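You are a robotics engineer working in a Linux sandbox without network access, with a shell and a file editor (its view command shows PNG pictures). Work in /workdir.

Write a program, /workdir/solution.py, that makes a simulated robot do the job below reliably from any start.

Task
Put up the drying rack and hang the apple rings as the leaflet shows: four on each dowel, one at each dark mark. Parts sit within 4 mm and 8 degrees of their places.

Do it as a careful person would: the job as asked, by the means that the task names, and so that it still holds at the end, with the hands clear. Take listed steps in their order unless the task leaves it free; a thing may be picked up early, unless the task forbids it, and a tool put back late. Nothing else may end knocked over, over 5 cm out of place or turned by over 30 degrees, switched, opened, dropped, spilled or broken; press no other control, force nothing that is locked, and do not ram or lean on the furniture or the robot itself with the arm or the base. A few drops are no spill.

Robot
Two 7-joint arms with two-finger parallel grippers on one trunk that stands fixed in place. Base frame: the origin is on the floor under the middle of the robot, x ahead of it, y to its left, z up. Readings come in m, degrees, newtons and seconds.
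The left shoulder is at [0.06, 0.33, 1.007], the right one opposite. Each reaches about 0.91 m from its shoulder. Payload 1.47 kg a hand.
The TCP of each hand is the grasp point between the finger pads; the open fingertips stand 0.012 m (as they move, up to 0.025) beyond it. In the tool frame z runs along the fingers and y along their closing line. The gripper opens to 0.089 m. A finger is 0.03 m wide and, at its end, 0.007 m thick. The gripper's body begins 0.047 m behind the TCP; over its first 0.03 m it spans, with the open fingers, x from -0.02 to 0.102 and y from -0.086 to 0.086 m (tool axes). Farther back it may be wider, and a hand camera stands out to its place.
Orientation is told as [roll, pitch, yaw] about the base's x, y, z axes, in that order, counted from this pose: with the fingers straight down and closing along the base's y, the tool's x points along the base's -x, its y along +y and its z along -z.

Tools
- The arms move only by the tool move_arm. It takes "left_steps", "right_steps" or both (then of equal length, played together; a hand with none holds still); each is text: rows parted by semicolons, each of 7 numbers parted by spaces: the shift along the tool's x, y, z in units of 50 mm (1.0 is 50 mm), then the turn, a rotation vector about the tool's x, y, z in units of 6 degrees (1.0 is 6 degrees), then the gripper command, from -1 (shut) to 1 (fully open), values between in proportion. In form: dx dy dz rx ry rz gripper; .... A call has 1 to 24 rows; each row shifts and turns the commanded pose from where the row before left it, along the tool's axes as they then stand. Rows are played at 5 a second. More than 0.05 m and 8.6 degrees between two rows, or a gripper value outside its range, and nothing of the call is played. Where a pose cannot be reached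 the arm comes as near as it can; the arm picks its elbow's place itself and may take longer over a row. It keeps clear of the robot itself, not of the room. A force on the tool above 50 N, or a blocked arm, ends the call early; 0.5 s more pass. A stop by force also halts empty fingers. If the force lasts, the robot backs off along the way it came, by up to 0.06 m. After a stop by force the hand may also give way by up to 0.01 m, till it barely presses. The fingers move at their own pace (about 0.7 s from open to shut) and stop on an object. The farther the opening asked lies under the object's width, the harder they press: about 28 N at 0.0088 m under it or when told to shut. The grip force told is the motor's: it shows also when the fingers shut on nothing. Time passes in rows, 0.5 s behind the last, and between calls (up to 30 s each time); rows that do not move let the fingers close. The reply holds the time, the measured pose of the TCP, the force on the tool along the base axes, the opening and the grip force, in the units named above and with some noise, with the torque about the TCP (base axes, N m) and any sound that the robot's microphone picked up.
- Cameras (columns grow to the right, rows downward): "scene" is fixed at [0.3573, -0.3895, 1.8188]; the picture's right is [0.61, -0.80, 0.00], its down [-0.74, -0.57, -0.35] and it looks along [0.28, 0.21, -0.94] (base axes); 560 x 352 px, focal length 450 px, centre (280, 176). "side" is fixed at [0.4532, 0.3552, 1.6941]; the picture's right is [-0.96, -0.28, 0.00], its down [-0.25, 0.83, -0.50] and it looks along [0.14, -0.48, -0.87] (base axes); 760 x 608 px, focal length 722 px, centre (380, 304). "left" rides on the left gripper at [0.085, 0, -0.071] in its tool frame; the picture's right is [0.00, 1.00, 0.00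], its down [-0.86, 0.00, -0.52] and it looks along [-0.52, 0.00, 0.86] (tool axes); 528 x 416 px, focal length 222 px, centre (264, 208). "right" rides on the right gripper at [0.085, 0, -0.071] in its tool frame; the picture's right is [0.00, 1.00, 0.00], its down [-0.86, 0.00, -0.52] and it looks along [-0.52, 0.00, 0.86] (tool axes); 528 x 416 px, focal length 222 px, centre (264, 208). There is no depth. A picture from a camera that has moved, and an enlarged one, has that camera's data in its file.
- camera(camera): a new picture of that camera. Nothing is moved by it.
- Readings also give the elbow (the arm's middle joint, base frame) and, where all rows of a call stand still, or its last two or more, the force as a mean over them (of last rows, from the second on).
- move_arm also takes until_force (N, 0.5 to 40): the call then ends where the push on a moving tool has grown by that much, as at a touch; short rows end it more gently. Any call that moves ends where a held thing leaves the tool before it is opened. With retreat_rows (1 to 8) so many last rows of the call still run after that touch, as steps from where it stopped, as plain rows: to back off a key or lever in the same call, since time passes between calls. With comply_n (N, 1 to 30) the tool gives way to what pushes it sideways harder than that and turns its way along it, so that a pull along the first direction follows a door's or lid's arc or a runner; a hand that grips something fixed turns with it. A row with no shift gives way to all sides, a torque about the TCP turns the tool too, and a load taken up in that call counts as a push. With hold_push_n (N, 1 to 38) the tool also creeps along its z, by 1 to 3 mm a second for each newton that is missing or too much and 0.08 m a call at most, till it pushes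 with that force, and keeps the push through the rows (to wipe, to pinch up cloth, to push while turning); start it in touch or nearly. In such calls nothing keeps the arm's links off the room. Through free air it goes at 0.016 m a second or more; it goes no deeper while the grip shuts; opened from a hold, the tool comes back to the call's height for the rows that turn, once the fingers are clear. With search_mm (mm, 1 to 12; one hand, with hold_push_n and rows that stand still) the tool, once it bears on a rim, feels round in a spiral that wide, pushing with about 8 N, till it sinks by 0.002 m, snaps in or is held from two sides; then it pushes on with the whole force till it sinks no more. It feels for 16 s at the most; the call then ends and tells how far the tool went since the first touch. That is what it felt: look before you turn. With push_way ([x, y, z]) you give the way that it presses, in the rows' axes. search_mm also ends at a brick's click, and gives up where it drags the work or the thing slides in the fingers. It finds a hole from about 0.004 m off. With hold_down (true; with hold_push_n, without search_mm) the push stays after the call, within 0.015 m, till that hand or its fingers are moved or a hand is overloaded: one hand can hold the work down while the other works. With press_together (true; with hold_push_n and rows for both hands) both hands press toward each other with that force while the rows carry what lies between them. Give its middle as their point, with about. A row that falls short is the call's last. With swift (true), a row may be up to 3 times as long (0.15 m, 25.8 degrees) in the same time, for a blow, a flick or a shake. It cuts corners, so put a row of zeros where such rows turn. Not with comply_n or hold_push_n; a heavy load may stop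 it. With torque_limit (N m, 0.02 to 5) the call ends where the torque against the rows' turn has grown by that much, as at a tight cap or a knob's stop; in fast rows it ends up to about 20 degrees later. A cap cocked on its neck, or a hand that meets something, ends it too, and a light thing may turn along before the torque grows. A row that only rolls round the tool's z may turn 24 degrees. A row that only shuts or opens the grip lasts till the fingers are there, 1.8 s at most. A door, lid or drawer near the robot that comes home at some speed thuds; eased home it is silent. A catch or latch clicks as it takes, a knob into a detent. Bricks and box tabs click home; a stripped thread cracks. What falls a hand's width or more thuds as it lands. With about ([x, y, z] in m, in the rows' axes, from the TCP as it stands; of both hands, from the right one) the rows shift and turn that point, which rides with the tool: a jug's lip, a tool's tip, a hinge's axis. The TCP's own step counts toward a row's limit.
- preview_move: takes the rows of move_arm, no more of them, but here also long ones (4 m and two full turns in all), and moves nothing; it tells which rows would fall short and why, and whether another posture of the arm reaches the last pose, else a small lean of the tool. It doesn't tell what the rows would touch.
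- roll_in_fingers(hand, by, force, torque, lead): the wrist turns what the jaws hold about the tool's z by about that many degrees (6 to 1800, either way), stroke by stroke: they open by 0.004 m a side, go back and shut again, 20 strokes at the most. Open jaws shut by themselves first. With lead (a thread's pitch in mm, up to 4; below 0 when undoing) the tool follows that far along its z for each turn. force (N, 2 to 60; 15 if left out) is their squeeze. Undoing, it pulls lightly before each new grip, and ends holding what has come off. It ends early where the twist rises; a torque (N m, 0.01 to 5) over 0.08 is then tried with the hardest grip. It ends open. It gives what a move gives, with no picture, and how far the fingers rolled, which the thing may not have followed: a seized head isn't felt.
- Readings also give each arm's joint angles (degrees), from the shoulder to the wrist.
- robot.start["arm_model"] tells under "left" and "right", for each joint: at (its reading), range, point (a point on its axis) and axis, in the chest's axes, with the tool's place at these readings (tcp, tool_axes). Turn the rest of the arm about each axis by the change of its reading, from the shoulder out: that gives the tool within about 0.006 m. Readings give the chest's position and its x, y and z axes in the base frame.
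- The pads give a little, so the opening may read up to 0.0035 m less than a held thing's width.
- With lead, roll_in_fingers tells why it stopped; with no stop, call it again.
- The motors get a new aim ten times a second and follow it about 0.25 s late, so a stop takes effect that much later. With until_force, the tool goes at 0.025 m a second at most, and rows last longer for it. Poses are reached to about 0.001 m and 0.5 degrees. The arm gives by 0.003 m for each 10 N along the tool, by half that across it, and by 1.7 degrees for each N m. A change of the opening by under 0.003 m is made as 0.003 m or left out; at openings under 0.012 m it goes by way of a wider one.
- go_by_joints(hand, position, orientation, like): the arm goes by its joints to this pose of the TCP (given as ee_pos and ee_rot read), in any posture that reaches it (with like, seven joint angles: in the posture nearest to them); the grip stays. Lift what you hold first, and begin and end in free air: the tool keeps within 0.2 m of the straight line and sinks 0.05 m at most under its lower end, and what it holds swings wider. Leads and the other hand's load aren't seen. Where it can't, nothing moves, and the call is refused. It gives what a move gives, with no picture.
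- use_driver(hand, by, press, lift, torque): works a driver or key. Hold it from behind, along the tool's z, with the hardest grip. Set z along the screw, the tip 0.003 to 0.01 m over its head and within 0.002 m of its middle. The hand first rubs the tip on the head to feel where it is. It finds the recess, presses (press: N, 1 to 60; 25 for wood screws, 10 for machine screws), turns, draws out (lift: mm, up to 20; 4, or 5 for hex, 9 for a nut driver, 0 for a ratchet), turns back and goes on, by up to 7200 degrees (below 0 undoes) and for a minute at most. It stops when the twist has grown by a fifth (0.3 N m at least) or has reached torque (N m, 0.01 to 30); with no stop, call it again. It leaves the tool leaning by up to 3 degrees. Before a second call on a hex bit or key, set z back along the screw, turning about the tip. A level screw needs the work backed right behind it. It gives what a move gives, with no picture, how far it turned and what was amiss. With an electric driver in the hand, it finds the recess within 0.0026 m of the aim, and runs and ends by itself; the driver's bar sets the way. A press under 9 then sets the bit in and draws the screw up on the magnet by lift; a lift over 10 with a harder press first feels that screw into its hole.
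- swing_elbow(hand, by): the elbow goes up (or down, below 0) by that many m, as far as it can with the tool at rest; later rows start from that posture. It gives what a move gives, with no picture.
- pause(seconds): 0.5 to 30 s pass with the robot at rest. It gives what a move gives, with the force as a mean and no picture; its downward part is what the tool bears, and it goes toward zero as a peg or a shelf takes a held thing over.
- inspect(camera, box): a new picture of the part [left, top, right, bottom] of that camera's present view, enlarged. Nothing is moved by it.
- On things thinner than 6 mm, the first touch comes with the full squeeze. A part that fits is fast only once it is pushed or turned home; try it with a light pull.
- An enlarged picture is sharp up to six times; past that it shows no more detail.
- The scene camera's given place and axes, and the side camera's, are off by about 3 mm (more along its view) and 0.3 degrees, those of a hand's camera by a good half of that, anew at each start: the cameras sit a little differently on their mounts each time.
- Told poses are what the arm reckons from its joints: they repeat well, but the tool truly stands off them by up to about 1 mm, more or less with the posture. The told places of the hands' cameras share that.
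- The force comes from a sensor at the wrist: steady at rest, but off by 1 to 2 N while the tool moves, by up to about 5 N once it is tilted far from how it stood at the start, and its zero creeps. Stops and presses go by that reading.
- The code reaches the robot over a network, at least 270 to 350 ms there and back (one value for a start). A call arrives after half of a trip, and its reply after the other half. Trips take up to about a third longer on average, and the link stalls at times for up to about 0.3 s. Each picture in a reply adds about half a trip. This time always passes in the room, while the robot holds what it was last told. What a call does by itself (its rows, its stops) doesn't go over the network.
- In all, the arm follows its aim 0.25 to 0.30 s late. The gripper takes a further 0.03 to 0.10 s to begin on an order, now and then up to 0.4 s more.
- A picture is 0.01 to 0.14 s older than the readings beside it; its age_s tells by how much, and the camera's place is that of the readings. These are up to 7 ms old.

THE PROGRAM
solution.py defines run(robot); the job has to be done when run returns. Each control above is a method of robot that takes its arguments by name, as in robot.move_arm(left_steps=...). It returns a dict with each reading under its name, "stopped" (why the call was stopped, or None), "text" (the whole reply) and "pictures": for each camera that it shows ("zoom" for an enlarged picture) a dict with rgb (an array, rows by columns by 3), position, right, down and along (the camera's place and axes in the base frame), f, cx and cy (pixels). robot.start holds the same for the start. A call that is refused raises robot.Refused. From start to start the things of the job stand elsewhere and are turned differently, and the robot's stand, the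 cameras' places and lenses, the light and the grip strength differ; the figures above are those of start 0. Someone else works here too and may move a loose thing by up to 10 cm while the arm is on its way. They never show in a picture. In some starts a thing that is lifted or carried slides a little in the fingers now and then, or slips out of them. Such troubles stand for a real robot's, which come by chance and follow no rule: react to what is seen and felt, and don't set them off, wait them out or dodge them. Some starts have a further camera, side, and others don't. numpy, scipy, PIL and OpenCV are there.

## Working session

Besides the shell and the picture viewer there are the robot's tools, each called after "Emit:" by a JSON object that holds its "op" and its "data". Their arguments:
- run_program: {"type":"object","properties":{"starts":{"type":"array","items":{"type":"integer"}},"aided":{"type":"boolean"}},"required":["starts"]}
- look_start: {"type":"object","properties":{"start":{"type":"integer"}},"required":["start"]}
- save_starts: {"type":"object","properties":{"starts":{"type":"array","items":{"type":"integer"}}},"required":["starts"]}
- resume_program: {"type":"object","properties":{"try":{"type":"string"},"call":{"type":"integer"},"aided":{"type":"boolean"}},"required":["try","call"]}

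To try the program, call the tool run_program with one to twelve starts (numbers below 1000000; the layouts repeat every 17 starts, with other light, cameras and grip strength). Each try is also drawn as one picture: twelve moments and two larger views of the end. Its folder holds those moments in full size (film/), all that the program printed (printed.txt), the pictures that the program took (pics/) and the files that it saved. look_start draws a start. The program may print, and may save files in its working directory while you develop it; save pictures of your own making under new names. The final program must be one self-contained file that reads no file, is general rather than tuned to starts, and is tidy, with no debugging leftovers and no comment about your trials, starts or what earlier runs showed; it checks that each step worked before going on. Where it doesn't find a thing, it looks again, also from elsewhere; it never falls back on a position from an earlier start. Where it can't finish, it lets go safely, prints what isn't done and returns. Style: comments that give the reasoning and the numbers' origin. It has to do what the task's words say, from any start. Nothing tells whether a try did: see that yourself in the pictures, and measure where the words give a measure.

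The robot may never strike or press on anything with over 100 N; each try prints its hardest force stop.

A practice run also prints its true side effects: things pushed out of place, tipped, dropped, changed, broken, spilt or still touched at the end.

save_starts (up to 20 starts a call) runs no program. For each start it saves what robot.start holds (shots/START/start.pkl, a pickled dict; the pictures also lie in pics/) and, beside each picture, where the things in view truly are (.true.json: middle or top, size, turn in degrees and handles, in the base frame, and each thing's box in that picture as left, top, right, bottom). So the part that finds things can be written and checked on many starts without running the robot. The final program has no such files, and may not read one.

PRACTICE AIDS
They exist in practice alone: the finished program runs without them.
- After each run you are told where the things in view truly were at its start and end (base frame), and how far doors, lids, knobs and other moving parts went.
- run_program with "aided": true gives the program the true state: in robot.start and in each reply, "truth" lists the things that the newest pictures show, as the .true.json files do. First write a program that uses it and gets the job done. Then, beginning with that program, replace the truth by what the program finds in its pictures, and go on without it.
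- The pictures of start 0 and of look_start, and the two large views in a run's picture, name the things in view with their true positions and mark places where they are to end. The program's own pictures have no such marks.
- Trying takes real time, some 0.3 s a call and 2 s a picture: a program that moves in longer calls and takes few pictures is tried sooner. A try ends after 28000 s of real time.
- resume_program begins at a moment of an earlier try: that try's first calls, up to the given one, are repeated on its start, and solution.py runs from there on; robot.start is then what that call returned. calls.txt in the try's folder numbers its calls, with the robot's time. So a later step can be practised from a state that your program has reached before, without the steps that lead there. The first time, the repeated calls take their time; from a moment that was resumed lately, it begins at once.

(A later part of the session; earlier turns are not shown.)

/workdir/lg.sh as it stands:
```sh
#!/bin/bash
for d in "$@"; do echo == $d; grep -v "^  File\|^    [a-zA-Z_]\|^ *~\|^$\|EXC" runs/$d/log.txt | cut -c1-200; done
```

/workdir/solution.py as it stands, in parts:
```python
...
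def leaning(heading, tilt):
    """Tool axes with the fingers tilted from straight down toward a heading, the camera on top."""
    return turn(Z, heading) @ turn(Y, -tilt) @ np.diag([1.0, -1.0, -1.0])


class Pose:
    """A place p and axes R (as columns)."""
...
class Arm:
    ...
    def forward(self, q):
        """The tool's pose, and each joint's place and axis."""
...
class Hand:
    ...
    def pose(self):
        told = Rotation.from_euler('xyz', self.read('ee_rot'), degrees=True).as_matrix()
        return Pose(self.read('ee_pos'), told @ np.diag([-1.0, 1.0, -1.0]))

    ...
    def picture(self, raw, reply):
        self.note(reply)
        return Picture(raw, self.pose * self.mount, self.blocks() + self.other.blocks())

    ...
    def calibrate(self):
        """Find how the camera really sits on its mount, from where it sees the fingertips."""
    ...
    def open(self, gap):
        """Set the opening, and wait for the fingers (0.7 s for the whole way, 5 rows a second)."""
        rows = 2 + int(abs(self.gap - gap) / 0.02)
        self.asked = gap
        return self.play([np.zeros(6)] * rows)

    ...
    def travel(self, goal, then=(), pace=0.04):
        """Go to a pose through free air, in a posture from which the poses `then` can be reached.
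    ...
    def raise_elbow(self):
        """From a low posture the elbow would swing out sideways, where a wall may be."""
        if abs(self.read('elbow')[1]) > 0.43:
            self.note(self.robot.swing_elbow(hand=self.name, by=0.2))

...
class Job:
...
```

View /workdir/runs/021_start43/film.png

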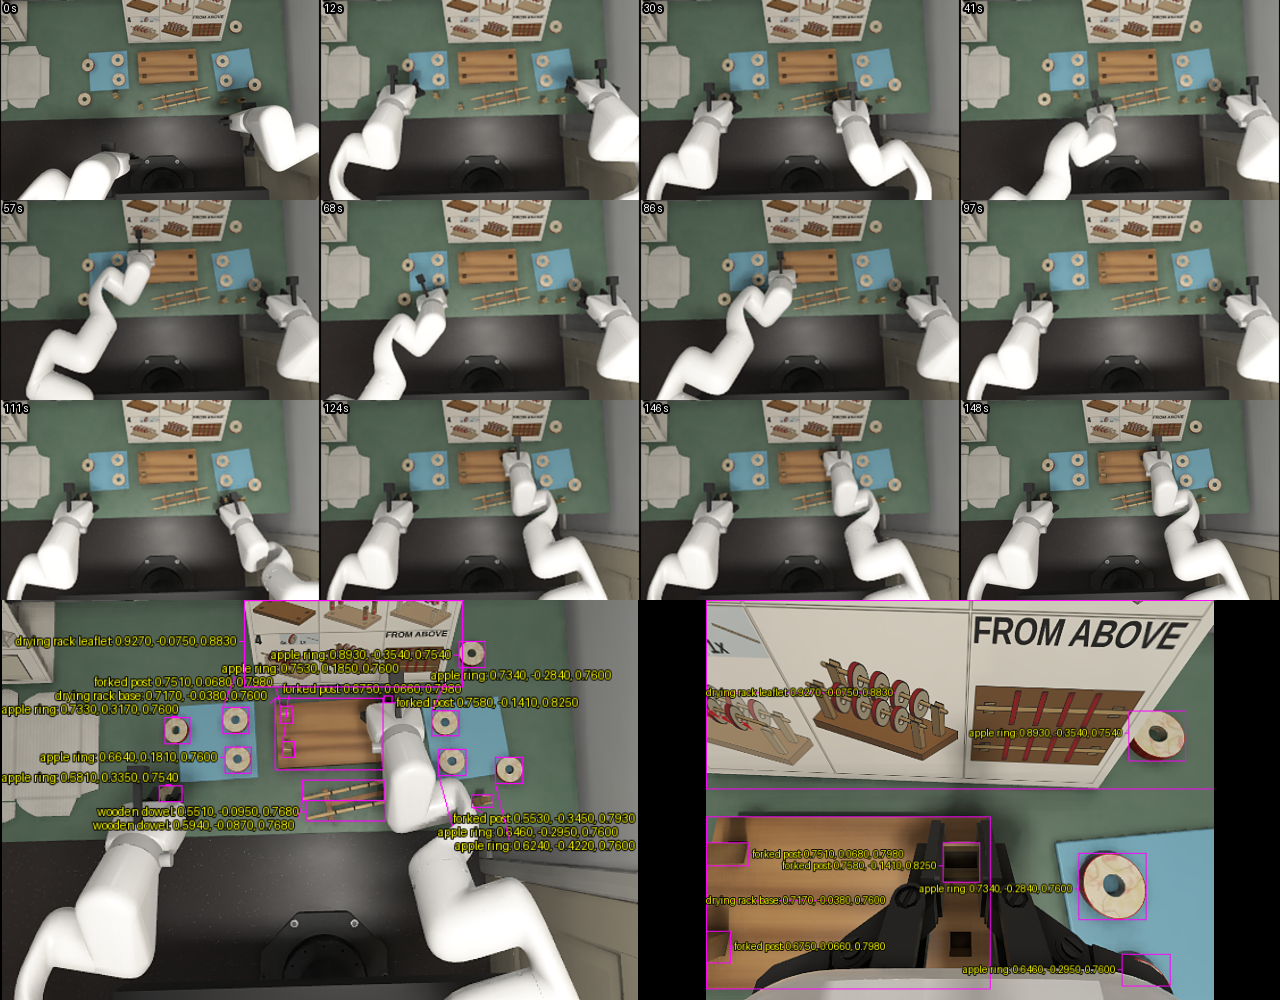

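```bash
cd /workdir && sed -n 64,73p runs/021_start43/calls.txt; cp solution.py pics/sol_keep.py
```

```text
64 98.8 s move_arm
65 102.3 s go_by_joints
66 104.6 s move_arm
67 104.9 s inspect
68 106.4 s move_arm
69 108.3 s move_arm
70 110.7 s move_arm
71 112.0 s move_arm
72 117.3 s move_arm
73 117.6 s inspect
```

Emit:
{"op": "run_program", "data": {"starts": [43], "aided": true}}

```text
start 43: the program ran to its end; ended at 289 s after 173 calls; force stops 0; side effects: ar dowel2 is still touched; picture: runs/022_start43/film.png
truly, at the start (base frame, m): drying rack base middle [0.717, -0.038, 0.76], turned -88.0 degrees; forked post middle [0.586, 0.186, 0.793], turned -68.0 degrees; forked post middle [0.536, 0.081, 0.793], turned -77.0 degrees; forked post middle [0.553, -0.27, 0.793], turned -76.0 degrees; forked post middle [0.553, -0.345, 0.793], turned -82.0 degrees; wooden dowel middle [0.551, -0.095, 0.768], turned -79.0 degrees; apple ring middle [0.581, 0.335, 0.754], turned -66.0 degrees; apple ring middle [0.664, 0.181, 0.76], turned -88.0 degrees; apple ring middle [0.733, 0.317, 0.76], turned -103.0 degrees; apple ring middle [0.753, 0.185, 0.76], turned -88.0 degrees; wooden dowel middle [0.594, -0.087, 0.768], turned -79.0 degrees; apple ring middle [0.646, -0.295, 0.76], turned -83.0 degrees; apple ring middle [0.624, -0.422, 0.76], turned 154.0 degrees; apple ring middle [0.734, -0.284, 0.76], turned -83.0 degrees; apple ring middle [0.893, -0.354, 0.754], turned 161.0 degrees; dowel rest middle [0.572, -0.091, 0.759], turned -79.0 degrees
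truly, at the end (base frame, m): drying rack base middle [0.717, -0.038, 0.76], turned -88.0 degrees; forked post middle [0.675, 0.066, 0.798], turned -88.0 degrees; forked post middle [0.752, 0.069, 0.798], turned -88.0 degrees; forked post middle [0.758, -0.141, 0.798], turned -88.0 degrees; forked post middle [0.682, -0.144, 0.799], turned -88.0 degrees; wooden dowel middle [0.551, -0.095, 0.768], turned -79.0 degrees; apple ring middle [0.581, 0.335, 0.754], turned -66.0 degrees; apple ring middle [0.756, -0.072, 0.867], turned 1.0 degrees; apple ring middle [0.733, 0.317, 0.76], turned -103.0 degrees; apple ring middle [0.758, -0.117, 0.868], turned 3.0 degrees; wooden dowel middle [0.755, -0.053, 0.873], turned -88.0 degrees; apple ring middle [0.646, -0.295, 0.76], turned -83.0 degrees; apple ring middle [0.624, -0.422, 0.76], turned 154.0 degrees; apple ring middle [0.734, -0.284, 0.76], turned -83.0 degrees; apple ring middle [0.893, -0.354, 0.754], turned 161.0 degrees; small blue board middle [0.707, 0.227, 0.753], turned -88.0 degrees
  286 TROUBLE the ring cannot be taken take_ring
```

```bash
cd /workdir && ./lg.sh 022_start43 | grep -v "^ *[0-9]* > " | cut -c1-170 | sed -n 1,200p | grep -n "guarded\|insert Post\|TROUB\|take_ring"
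```

```text
5:   43   guarded True went [-0.3 0.8 -25.5] left [0.3 -0.2 0.4] dF [0.4 0.0 0.4] T [1.0 3.0 0.0]
7:   51   m1 insert Post ok 0.88 51 moved [-0.3 -0.0 -0.0] 0.2 err [-0.9 -0.1 0.5] true -88.0 0 axis [-0.3 -0.1 89.7]
9:   57   guarded False went [1.1 0.2 -19.2] left [-0.9 0.1 -7.1] dF [-0.4 -0.5 0.5] T [-1.0 1.0 0.0] J [19.0 45.0 4.0 81.0 -28.0 31.0 44.0]
10:   60   m3 insert Post ok 0.73 64 moved [-0.0 0.5 -0.3] 0.2 err [-1.4 -0.2 -1.3] true -88.0 0 axis [0.1 0.0 89.9]
12:   70   guarded True went [-0.3 -1.0 -25.2] left [0.1 0.7 -0.1] dF [0.3 0.0 -0.4] T [-2.0 3.0 -1.0]
14:   77   m5 insert Post ok 0.90 50 moved [-0.2 0.5 -0.1] 0.4 err [-1.0 -0.5 -0.5] true -88.0 1 axis [-0.5 -0.3 89.4]
16:   84   guarded False went [0.4 0.3 -19.8] left [-0.6 -0.3 -6.4] dF [-0.1 0.6 0.7] T [0.0 2.0 -1.0] J [20.0 33.0 5.0 101.0 -36.0 24.0 56.0]
17:   87   m7 insert Post ok 0.75 65 moved [-0.1 0.1 0.1] 0.2 err [-0.4 -0.0 -0.9] true -88.0 0 axis [0.0 -0.0 90.0]
19:  105   guarded True went [-0.8 0.5 -24.9] left [0.4 -0.0 -0.5] dF [-0.6 0.2 0.2] T [-6.0 -9.0 -6.0]
21:  114   m9 insert Post ok 0.67 34 moved [-0.5 -0.2 0.0] 0.4 err [-1.0 -0.2 -0.0] true -88.0 1 axis [0.2 -0.1 89.8]
23:  118   guarded False went [-0.4 1.0 -19.6] left [0.3 -1.1 -6.3] dF [-0.2 -0.2 0.6] T [-8.0 -2.0 -6.0] J [38.0 43.0 -24.0 102.0 9.0 -2.0 14.0]
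24:  121   m11 insert Post ok 0.86 47 moved [-0.3 0.3 0.7] 0.2 err [-0.8 -0.2 0.7] true -88.0 0 axis [0.1 0.2 89.8]
27:  132   guarded True went [-0.3 1.3 -24.8] left [0.5 -0.4 -0.7] dF [0.1 0.1 0.3] T [-7.0 -5.0 -4.0]
29:  141   m13 insert Post ok 0.86 50 moved [0.2 -0.5 -0.2] 0.5 err [-0.1 -0.4 -0.7] true -88.0 0 axis [-0.7 -0.0 89.3]
31:  148   guarded False went [0.3 0.4 -19.4] left [-0.5 -0.3 -6.3] dF [0.1 0.2 0.9] T [-8.0 0.0 -5.0] J [36.0 31.0 -20.0 110.0 4.0 15.0 16.0]
32:  152   m15 insert Post ok 0.71 65 moved [-0.5 0.1 0.0] 0.3 err [-0.5 0.2 -1.1] true -88.0 0 axis [-0.3 0.0 89.7]
35:  166   guarded True went [0.6 0.8 -20.4] left [-0.0 -0.5 0.0] dF [-0.3 0.2 0.5] T [1.0 -5.0 -2.0]
37:  193   m17 take_ring Ring ok 0.94 150 moved [-0.2 -0.6 0.7] 1.2 err [-0.2 -0.6 1.2] true -88.0 0 axis [-1.2 -0.2 88.8]
38:  199   guarded True went [-0.7 0.7 -20.9] left [0.6 -0.4 0.3] dF [-0.2 0.4 0.4] T [2.0 -2.0 0.0]
44:  241   m22 take_ring Ring ok 0.94 150 moved [-0.1 0.0 -0.1] 0.4 err [-0.1 0.0 0.4] true -88.0 0 axis [-0.3 -0.2 89.6]
45:  244   guarded True went [0.5 -0.3 -20.6] left [-0.3 0.1 0.4] dF [0.3 0.2 -0.1] T [5.0 4.0 1.0]
52:  286   m27 take_ring Ring ok 0.96 150 moved [-0.2 0.4 -0.7] 9.4 err [-0.2 0.4 -0.2] true -103.0 12 axis [-0.7 9.4 80.6]
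53:  286 TROUBLE the ring cannot be taken take_ring
```

```bash
cd /workdir
cat src/[a-g]_*.py > solution.py && cat >> solution.py <<'E'

import pickle
def run(robot):
    job=Job(robot);out=[];T={}
    def shot(hand):
        reply=robot.camera(camera=hand.name);p=hand.picture(reply['pictures'][hand.name],reply)
        out.append(dict(raw=reply['pictures'][hand.name],cam=(p.eye,p.axes.T),hands=[(b.pose.p,b.pose.R,b.half,b.disc) for b in p.hands],hand=hand.name,
            joints={h.name:h.arm.forward(h.joints)[1] for h in job.hands}))
        for t in reply['truth']: T[t['name'],tuple(t.get('centre',t.get('top',[0])))]=t
    for hand in job.hands: hand.raise_elbow()
    for hand in job.hands:
        hand.travel(Pose([0.6,hand.side*0.3,1.03],leaning(0,35)));print(hand.calibrate(),end=' ')
    for hand in job.hands: shot(hand)
    b=[t for t in T.values() if 'rack base' in t['name']][0]['centre']
    for hand in job.hands:
        for x,y in ((-0.06,0.22),(-0.19,0.06),(-0.22,0.32)):
            hand.travel(Pose([b[0]+x,b[1]+hand.side*y,1.03],leaning(0,35)));shot(hand)
    pickle.dump(dict(pics=out,truth=list(T.values())),open('survey.pkl','wb'))
E
```

```text
(no output)
```

Emit:
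{"op": "run_program", "data": {"starts": [0,1,2,3,4,5,6,7,8], "aided": true}}

```text
start 0: the program ran to its end; ended at 28 s after 20 calls; force stops 0; side effects: none; picture: runs/023_start0/film.png
truly, at the start (base frame, m): drying rack base middle [0.724, -0.151, 0.76], turned -91.0 degrees; forked post middle [0.556, 0.164, 0.793], turned -115.0 degrees; forked post middle [0.563, 0.091, 0.793], turned -80.0 degrees; forked post middle [0.573, -0.338, 0.793], turned -98.0 degrees; forked post middle [0.554, -0.383, 0.793], turned -68.0 degrees; wooden dowel middle [0.564, -0.121, 0.768], turned -87.0 degrees; apple ring middle [0.646, 0.199, 0.76], turned -86.0 degrees; apple ring middle [0.643, 0.067, 0.76], turned -61.0 degrees; apple ring middle [0.814, 0.162, 0.758], turned -103.0 degrees; apple ring middle [0.756, 0.072, 0.76], turned -90.0 degrees; wooden dowel middle [0.608, -0.119, 0.768], turned -87.0 degrees; apple ring middle [0.644, -0.404, 0.76], turned -86.0 degrees; apple ring middle [0.627, -0.545, 0.759], turned 53.0 degrees; apple ring middle [0.75, -0.375, 0.76], turned 108.0 degrees; apple ring middle [0.731, -0.515, 0.76], turned 143.0 degrees; dowel rest middle [0.586, -0.12, 0.759], turned -87.0 degrees
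truly, at the end (base frame, m): drying rack base middle [0.724, -0.151, 0.76], turned -91.0 degrees; forked post middle [0.556, 0.164, 0.793], turned -115.0 degrees; forked post middle [0.563, 0.091, 0.793], turned -80.0 degrees; forked post middle [0.573, -0.338, 0.793], turned -98.0 degrees; forked post middle [0.554, -0.383, 0.793], turned -68.0 degrees; wooden dowel middle [0.564, -0.121, 0.768], turned -87.0 degrees; apple ring middle [0.646, 0.199, 0.76], turned -86.0 degrees; apple ring middle [0.643, 0.067, 0.76], turned -61.0 degrees; apple ring middle [0.814, 0.162, 0.758], turned -103.0 degrees; apple ring middle [0.756, 0.072, 0.76], turned -90.0 degrees; wooden dowel middle [0.608, -0.119, 0.768], turned -87.0 degrees; apple ring middle [0.644, -0.404, 0.76], turned -86.0 degrees; apple ring middle [0.627, -0.545, 0.759], turned 53.0 degrees; apple ring middle [0.75, -0.375, 0.76], turned 108.0 degrees; apple ring middle [0.731, -0.515, 0.76], turned 143.0 degrees; small blue board middle [0.692, -0.446, 0.753], turned -86.0 degrees
truly, parts that move: white tart box lid flap turns from 90 (shut) to 0 (open) degrees: 0 at the start, 0 to 0 on the way, 0 at the end
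True True

start 1: the program ran to its end; ended at 32 s after 21 calls; force stops 0; side effects: none; picture: runs/023_start1/film.png
truly, at the start (base frame, m): drying rack base middle [0.723, -0.055, 0.76], turned -90.0 degrees; forked post middle [0.531, 0.135, 0.793], turned -66.0 degrees; forked post middle [0.538, 0.079, 0.793], turned -108.0 degrees; forked post middle [0.566, -0.262, 0.793], turned -93.0 degrees; forked post middle [0.531, -0.286, 0.793], turned -77.0 degrees; wooden dowel middle [0.548, -0.075, 0.768], turned -97.0 degrees; apple ring middle [0.665, 0.306, 0.759], turned 99.0 degrees; apple ring middle [0.657, 0.178, 0.76], turned 82.0 degrees; apple ring middle [0.925, 0.257, 0.754], turned -155.0 degrees; apple ring middle [0.76, 0.144, 0.76], turned -101.0 degrees; wooden dowel middle [0.592, -0.08, 0.768], turned -97.0 degrees; apple ring middle [0.649, -0.289, 0.76], turned -41.0 degrees; apple ring middle [0.636, -0.39, 0.76], turned -70.0 degrees; apple ring middle [0.764, -0.294, 0.76], turned -92.0 degrees; apple ring middle [0.788, -0.372, 0.76], turned 9.0 degrees; dowel rest middle [0.569, -0.077, 0.759], turned -97.0 degrees
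truly, at the end (base frame, m): drying rack base middle [0.723, -0.055, 0.76], turned -90.0 degrees; forked post middle [0.531, 0.135, 0.793], turned -66.0 degrees; forked post middle [0.538, 0.079, 0.793], turned -108.0 degrees; forked post middle [0.566, -0.262, 0.793], turned -93.0 degrees; forked post middle [0.531, -0.286, 0.793], turned -77.0 degrees; wooden dowel middle [0.548, -0.075, 0.768], turned -97.0 degrees; apple ring middle [0.665, 0.306, 0.759], turned 99.0 degrees; apple ring middle [0.657, 0.178, 0.76], turned 82.0 degrees; apple ring middle [0.925, 0.257, 0.754], turned -155.0 degrees; apple ring middle [0.76, 0.144, 0.76], turned -101.0 degrees; wooden dowel middle [0.592, -0.08, 0.768], turned -97.0 degrees; apple ring middle [0.649, -0.289, 0.76], turned -41.0 degrees; apple ring middle [0.636, -0.39, 0.76], turned -70.0 degrees; apple ring middle [0.764, -0.294, 0.76], turned -92.0 degrees; apple ring middle [0.788, -0.372, 0.76], turned 9.0 degrees; small blue board middle [0.707, 0.2, 0.753], turned -99.0 degrees
True True

start 2: the program ran to its end; ended at 30 s after 21 calls; force stops 0; side effects: none; picture: runs/023_start2/film.png
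truly, at the start (base frame, m): drying rack base middle [0.716, -0.035, 0.76], turned -91.0 degrees; forked post middle [0.548, 0.199, 0.793], turned -58.0 degrees; forked post middle [0.542, 0.156, 0.793], turned -70.0 degrees; forked post middle [0.536, -0.186, 0.793], turned -94.0 degrees; forked post middle [0.536, -0.281, 0.793], turned -72.0 degrees; wooden dowel middle [0.555, -0.005, 0.768], turned -90.0 degrees; apple ring middle [0.638, 0.297, 0.76], turned -56.0 degrees; apple ring middle [0.66, 0.203, 0.76], turned -97.0 degrees; apple ring middle [0.823, 0.266, 0.758], turned 98.0 degrees; apple ring middle [0.748, 0.192, 0.76], turned -97.0 degrees; wooden dowel middle [0.599, -0.004, 0.768], turned -90.0 degrees; apple ring middle [0.663, -0.272, 0.76], turned -72.0 degrees; apple ring middle [0.645, -0.386, 0.76], turned -80.0 degrees; apple ring middle [0.774, -0.278, 0.76], turned -65.0 degrees; apple ring middle [0.75, -0.415, 0.76], turned -164.0 degrees; dowel rest middle [0.577, -0.004, 0.759], turned -90.0 degrees
truly, at the end (base frame, m): drying rack base middle [0.716, -0.035, 0.76], turned -91.0 degrees; forked post middle [0.548, 0.199, 0.793], turned -58.0 degrees; forked post middle [0.542, 0.156, 0.793], turned -70.0 degrees; forked post middle [0.536, -0.186, 0.793], turned -94.0 degrees; forked post middle [0.536, -0.281, 0.793], turned -72.0 degrees; wooden dowel middle [0.555, -0.005, 0.768], turned -90.0 degrees; apple ring middle [0.638, 0.297, 0.76], turned -56.0 degrees; apple ring middle [0.66, 0.203, 0.76], turned -97.0 degrees; apple ring middle [0.823, 0.266, 0.758], turned 98.0 degrees; apple ring middle [0.748, 0.192, 0.76], turned -97.0 degrees; wooden dowel middle [0.599, -0.004, 0.768], turned -90.0 degrees; apple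 ring middle [0.663, -0.272, 0.76], turned -72.0 degrees; apple ring middle [0.645, -0.386, 0.76], turned -80.0 degrees; apple ring middle [0.774, -0.278, 0.76], turned -65.0 degrees; apple ring middle [0.75, -0.415, 0.76], turned -164.0 degrees; small blue board middle [0.71, -0.338, 0.753], turned -83.0 degrees
True True

start 3: the program ran to its end; ended at 30 s after 20 calls; force stops 0; side effects: none; picture: runs/023_start3/film.png
truly, at the start (base frame, m): drying rack base middle [0.727, -0.106, 0.76], turned -84.0 degrees; forked post middle [0.523, 0.082, 0.793], turned -80.0 degrees; forked post middle [0.575, 0.064, 0.793], turned -61.0 degrees; forked post middle [0.584, -0.323, 0.793], turned -107.0 degrees; forked post middle [0.564, -0.267, 0.793], turned -125.0 degrees; wooden dowel middle [0.556, -0.104, 0.768], turned -96.0 degrees; apple ring middle [0.654, 0.207, 0.76], turned -79.0 degrees; apple ring middle [0.65, 0.117, 0.76], turned 84.0 degrees; apple ring middle [0.781, 0.267, 0.76], turned 29.0 degrees; apple ring middle [0.758, 0.136, 0.76], turned -79.0 degrees; wooden dowel middle [0.6, -0.108, 0.768], turned -96.0 degrees; apple ring middle [0.655, -0.334, 0.76], turned -53.0 degrees; apple ring middle [0.705, -0.432, 0.76], turned -164.0 degrees; apple ring middle [0.755, -0.302, 0.76], turned -89.0 degrees; apple ring middle [0.916, -0.425, 0.754], turned -8.0 degrees; door middle [-0.05, -0.672, 0.999], turned to 0.0 degrees (shut 0.0, open 100.0)
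truly, at the end (base frame, m): drying rack base middle [0.727, -0.106, 0.76], turned -84.0 degrees; forked post middle [0.523, 0.082, 0.793], turned -80.0 degrees; forked post middle [0.575, 0.064, 0.793], turned -61.0 degrees; forked post middle [0.584, -0.323, 0.793], turned -107.0 degrees; forked post middle [0.564, -0.267, 0.793], turned -125.0 degrees; wooden dowel middle [0.556, -0.104, 0.768], turned -96.0 degrees; apple ring middle [0.654, 0.207, 0.76], turned -79.0 degrees; apple ring middle [0.65, 0.117, 0.76], turned 84.0 degrees; apple ring middle [0.781, 0.267, 0.76], turned 29.0 degrees; apple ring middle [0.758, 0.136, 0.76], turned -79.0 degrees; wooden dowel middle [0.6, -0.108, 0.768], turned -96.0 degrees; apple ring middle [0.655, -0.334, 0.76], turned -53.0 degrees; apple ring middle [0.705, -0.432, 0.76], turned -164.0 degrees; apple ring middle [0.755, -0.302, 0.76], turned -89.0 degrees; apple ring middle [0.916, -0.425, 0.754], turned -8.0 degrees; small blue board middle [0.706, 0.172, 0.753], turned -79.0 degrees
truly, parts that move: door turns from 0 (shut) to 100 (open) degrees: 0 at the start, 0 to 0 on the way, 0 at the end
True True

start 4: the program ran to its end; ended at 31 s after 21 calls; force stops 0; side effects: none; picture: runs/023_start4/film.png
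truly, at the start (base frame, m): drying rack base middle [0.722, -0.052, 0.76], turned -88.0 degrees; forked post middle [0.551, 0.205, 0.793], turned -111.0 degrees; forked post middle [0.55, 0.164, 0.793], turned -82.0 degrees; forked post middle [0.542, -0.241, 0.793], turned -60.0 degrees; forked post middle [0.578, -0.337, 0.793], turned -108.0 degrees; wooden dowel middle [0.55, -0.037, 0.768], turned -89.0 degrees; apple ring middle [0.645, 0.326, 0.76], turned 79.0 degrees; apple ring middle [0.649, 0.201, 0.76], turned -103.0 degrees; apple ring middle [0.757, 0.294, 0.76], turned 20.0 degrees; apple ring middle [0.738, 0.156, 0.76], turned 86.0 degrees; wooden dowel middle [0.594, -0.036, 0.768], turned -89.0 degrees; apple ring middle [0.657, -0.249, 0.76], turned -87.0 degrees; apple ring middle [0.598, -0.437, 0.754], turned -22.0 degrees; apple ring middle [0.746, -0.244, 0.76], turned -87.0 degrees; apple ring middle [0.827, -0.406, 0.754], turned -21.0 degrees; dowel rest middle [0.571, -0.037, 0.759], turned -89.0 degrees
truly, at the end (base frame, m): drying rack base middle [0.722, -0.052, 0.76], turned -88.0 degrees; forked post middle [0.551, 0.205, 0.793], turned -111.0 degrees; forked post middle [0.55, 0.164, 0.793], turned -82.0 degrees; forked post middle [0.542, -0.241, 0.793], turned -60.0 degrees; forked post middle [0.578, -0.337, 0.793], turned -108.0 degrees; wooden dowel middle [0.55, -0.037, 0.768], turned -89.0 degrees; apple ring middle [0.645, 0.326, 0.76], turned 79.0 degrees; apple ring middle [0.649, 0.201, 0.76], turned -103.0 degrees; apple ring middle [0.757, 0.294, 0.76], turned 20.0 degrees; apple ring middle [0.738, 0.156, 0.76], turned 86.0 degrees; wooden dowel middle [0.594, -0.036, 0.768], turned -89.0 degrees; apple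 ring middle [0.657, -0.249, 0.76], turned -87.0 degrees; apple ring middle [0.598, -0.437, 0.754], turned -22.0 degrees; apple ring middle [0.746, -0.244, 0.76], turned -87.0 degrees; apple ring middle [0.827, -0.406, 0.754], turned -21.0 degrees; small blue board middle [0.703, 0.234, 0.753], turned -103.0 degrees
True True

start 5: the program ran to its end; ended at 31 s after 21 calls; force stops 0; side effects: none; picture: runs/023_start5/film.png
truly, at the start (base frame, m): drying rack base middle [0.737, -0.09, 0.76], turned -88.0 degrees; forked post middle [0.538, 0.174, 0.793], turned -115.0 degrees; forked post middle [0.545, 0.098, 0.793], turned -102.0 degrees; forked post middle [0.547, -0.265, 0.793], turned -97.0 degrees; forked post middle [0.565, -0.365, 0.793], turned -69.0 degrees; wooden dowel middle [0.567, -0.09, 0.768], turned -86.0 degrees; apple ring middle [0.643, 0.235, 0.76], turned -158.0 degrees; apple ring middle [0.656, 0.118, 0.76], turned -46.0 degrees; apple ring middle [0.79, 0.284, 0.759], turned 18.0 degrees; apple ring middle [0.76, 0.193, 0.76], turned 6.0 degrees; wooden dowel middle [0.611, -0.086, 0.768], turned -86.0 degrees; apple ring middle [0.626, -0.301, 0.76], turned -89.0 degrees; apple ring middle [0.656, -0.462, 0.76], turned -108.0 degrees; apple ring middle [0.745, -0.307, 0.76], turned -79.0 degrees; apple ring middle [0.795, -0.43, 0.76], turned -29.0 degrees; dowel rest middle [0.588, -0.088, 0.759], turned -86.0 degrees
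truly, at the end (base frame, m): drying rack base middle [0.737, -0.09, 0.76], turned -88.0 degrees; forked post middle [0.538, 0.174, 0.793], turned -115.0 degrees; forked post middle [0.545, 0.098, 0.793], turned -102.0 degrees; forked post middle [0.547, -0.265, 0.793], turned -97.0 degrees; forked post middle [0.565, -0.365, 0.793], turned -69.0 degrees; wooden dowel middle [0.567, -0.09, 0.768], turned -86.0 degrees; apple ring middle [0.643, 0.235, 0.76], turned -158.0 degrees; apple ring middle [0.656, 0.118, 0.76], turned -46.0 degrees; apple ring middle [0.79, 0.284, 0.759], turned 18.0 degrees; apple ring middle [0.76, 0.193, 0.76], turned 6.0 degrees; wooden dowel middle [0.611, -0.086, 0.768], turned -86.0 degrees; apple ring middle [0.626, -0.301, 0.76], turned -89.0 degrees; apple ring middle [0.656, -0.462, 0.76], turned -108.0 degrees; apple ring middle [0.745, -0.307, 0.76], turned -79.0 degrees; apple ring middle [0.795, -0.43, 0.76], turned -29.0 degrees; small blue board middle [0.71, -0.36, 0.753], turned -79.0 degrees
True True

start 6: the program ran to its end; ended at 31 s after 21 calls; force stops 0; side effects: none; picture: runs/023_start6/film.png
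truly, at the start (base frame, m): drying rack base middle [0.724, -0.144, 0.76], turned -86.0 degrees; forked post middle [0.525, 0.143, 0.793], turned -99.0 degrees; forked post middle [0.545, 0.069, 0.793], turned -92.0 degrees; forked post middle [0.526, -0.342, 0.793], turned -92.0 degrees; forked post middle [0.53, -0.422, 0.793], turned -96.0 degrees; wooden dowel middle [0.531, -0.133, 0.768], turned -90.0 degrees; apple ring middle [0.635, 0.185, 0.76], turned -24.0 degrees; apple ring middle [0.638, 0.092, 0.76], turned -61.0 degrees; apple ring middle [0.811, 0.194, 0.759], turned -144.0 degrees; apple ring middle [0.781, 0.087, 0.76], turned 137.0 degrees; wooden dowel middle [0.575, -0.133, 0.768], turned -90.0 degrees; apple ring middle [0.684, -0.425, 0.76], turned -169.0 degrees; apple ring middle [0.696, -0.526, 0.758], turned 32.0 degrees; apple ring middle [0.74, -0.349, 0.76], turned -72.0 degrees; apple ring middle [0.808, -0.437, 0.76], turned 75.0 degrees; dowel rest middle [0.552, -0.133, 0.759], turned -90.0 degrees
truly, at the end (base frame, m): drying rack base middle [0.724, -0.144, 0.76], turned -86.0 degrees; forked post middle [0.525, 0.143, 0.793], turned -99.0 degrees; forked post middle [0.545, 0.069, 0.793], turned -92.0 degrees; forked post middle [0.526, -0.342, 0.793], turned -92.0 degrees; forked post middle [0.53, -0.422, 0.793], turned -96.0 degrees; wooden dowel middle [0.531, -0.133, 0.768], turned -90.0 degrees; apple ring middle [0.635, 0.185, 0.76], turned -24.0 degrees; apple ring middle [0.638, 0.092, 0.76], turned -61.0 degrees; apple ring middle [0.811, 0.194, 0.759], turned -144.0 degrees; apple ring middle [0.781, 0.087, 0.76], turned 137.0 degrees; wooden dowel middle [0.575, -0.133, 0.768], turned -90.0 degrees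; apple ring middle [0.684, -0.425, 0.76], turned -169.0 degrees; apple ring middle [0.696, -0.526, 0.758], turned 32.0 degrees; apple ring middle [0.74, -0.349, 0.76], turned -72.0 degrees; apple ring middle [0.808, -0.437, 0.76], turned 75.0 degrees; small blue board middle [0.712, 0.126, 0.753], turned -94.0 degrees
truly, parts that move: white tart box lid flap turns from 90 (shut) to 0 (open) degrees: 0 at the start, 0 to 0 on the way, 0 at the end
True True

start 7: the program ran to its end; ended at 33 s after 21 calls; force stops 0; side effects: none; picture: runs/023_start7/film.png
truly, at the start (base frame, m): drying rack base middle [0.723, -0.147, 0.76], turned -88.0 degrees; forked post middle [0.521, 0.075, 0.793], turned -85.0 degrees; forked post middle [0.562, 0.027, 0.793], turned -72.0 degrees; forked post middle [0.545, -0.313, 0.793], turned -107.0 degrees; forked post middle [0.536, -0.436, 0.793], turned -103.0 degrees; wooden dowel middle [0.556, -0.156, 0.768], turned -96.0 degrees; apple ring middle [0.637, 0.154, 0.76], turned 12.0 degrees; apple ring middle [0.648, 0.063, 0.76], turned 4.0 degrees; apple ring middle [0.716, 0.185, 0.76], turned -10.0 degrees; apple ring middle [0.775, 0.073, 0.76], turned 82.0 degrees; wooden dowel middle [0.6, -0.161, 0.768], turned -96.0 degrees; apple ring middle [0.643, -0.37, 0.76], turned 106.0 degrees; apple ring middle [0.624, -0.496, 0.76], turned 135.0 degrees; apple ring middle [0.76, -0.39, 0.76], turned -22.0 degrees; apple ring middle [0.78, -0.528, 0.759], turned 135.0 degrees; dowel rest middle [0.577, -0.158, 0.759], turned -96.0 degrees
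truly, at the end (base frame, m): drying rack base middle [0.723, -0.147, 0.76], turned -88.0 degrees; forked post middle [0.521, 0.075, 0.793], turned -85.0 degrees; forked post middle [0.562, 0.027, 0.793], turned -72.0 degrees; forked post middle [0.545, -0.313, 0.793], turned -107.0 degrees; forked post middle [0.536, -0.436, 0.793], turned -103.0 degrees; wooden dowel middle [0.556, -0.156, 0.768], turned -96.0 degrees; apple ring middle [0.637, 0.154, 0.76], turned 12.0 degrees; apple ring middle [0.648, 0.063, 0.76], turned 4.0 degrees; apple ring middle [0.716, 0.185, 0.76], turned -10.0 degrees; apple ring middle [0.775, 0.073, 0.76], turned 82.0 degrees; wooden dowel middle [0.6, -0.161, 0.768], turned -96.0 degrees; apple ring middle [0.643, -0.37, 0.76], turned 106.0 degrees; apple ring middle [0.624, -0.496, 0.76], turned 135.0 degrees; apple ring middle [0.76, -0.39, 0.76], turned -22.0 degrees; apple ring middle [0.78, -0.528, 0.759], turned 135.0 degrees; small blue board middle [0.693, -0.437, 0.753], turned -85.0 degrees
truly, parts that move: white tart box lid flap turns from 90 (shut) to 0 (open) degrees: 0 at the start, 0 to 0 on the way, 0 at the end
True True

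start 8: the program ran to its end; ended at 30 s after 21 calls; force stops 0; side effects: none; picture: runs/023_start8/film.png
truly, at the start (base frame, m): drying rack base middle [0.717, -0.043, 0.76], turned -86.0 degrees; forked post middle [0.523, 0.173, 0.793], turned -82.0 degrees; forked post middle [0.576, 0.131, 0.793], turned -69.0 degrees; forked post middle [0.555, -0.203, 0.793], turned -75.0 degrees; forked post middle [0.586, -0.376, 0.793], turned -113.0 degrees; wooden dowel middle [0.543, -0.036, 0.768], turned -101.0 degrees; apple ring middle [0.63, 0.235, 0.76], turned -179.0 degrees; apple ring middle [0.64, 0.158, 0.76], turned -100.0 degrees; apple ring middle [0.764, 0.251, 0.76], turned -87.0 degrees; apple ring middle [0.769, 0.162, 0.76], turned -87.0 degrees; wooden dowel middle [0.586, -0.044, 0.768], turned -101.0 degrees; apple ring middle [0.622, -0.265, 0.759], turned 94.0 degrees; apple ring middle [0.639, -0.461, 0.754], turned 70.0 degrees; apple ring middle [0.788, -0.237, 0.76], turned 29.0 degrees; apple ring middle [0.74, -0.46, 0.754], turned 165.0 degrees; dowel rest middle [0.564, -0.04, 0.759], turned -101.0 degrees
truly, at the end (base frame, m): drying rack base middle [0.717, -0.043, 0.76], turned -86.0 degrees; forked post middle [0.523, 0.173, 0.793], turned -82.0 degrees; forked post middle [0.576, 0.131, 0.793], turned -69.0 degrees; forked post middle [0.555, -0.203, 0.793], turned -75.0 degrees; forked post middle [0.586, -0.376, 0.793], turned -113.0 degrees; wooden dowel middle [0.543, -0.036, 0.768], turned -101.0 degrees; apple ring middle [0.63, 0.235, 0.76], turned -179.0 degrees; apple ring middle [0.64, 0.158, 0.76], turned -100.0 degrees; apple ring middle [0.764, 0.251, 0.76], turned -87.0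 degrees; apple ring middle [0.769, 0.162, 0.76], turned -87.0 degrees; wooden dowel middle [0.586, -0.044, 0.768], turned -101.0 degrees; apple ring middle [0.622, -0.265, 0.759], turned 94.0 degrees; apple ring middle [0.639, -0.461, 0.754], turned 70.0 degrees; apple ring middle [0.788, -0.237, 0.76], turned 29.0 degrees; apple ring middle [0.74, -0.46, 0.754], turned 165.0 degrees; small blue board middle [0.717, -0.3, 0.753], turned -90.0 degrees
True True
```

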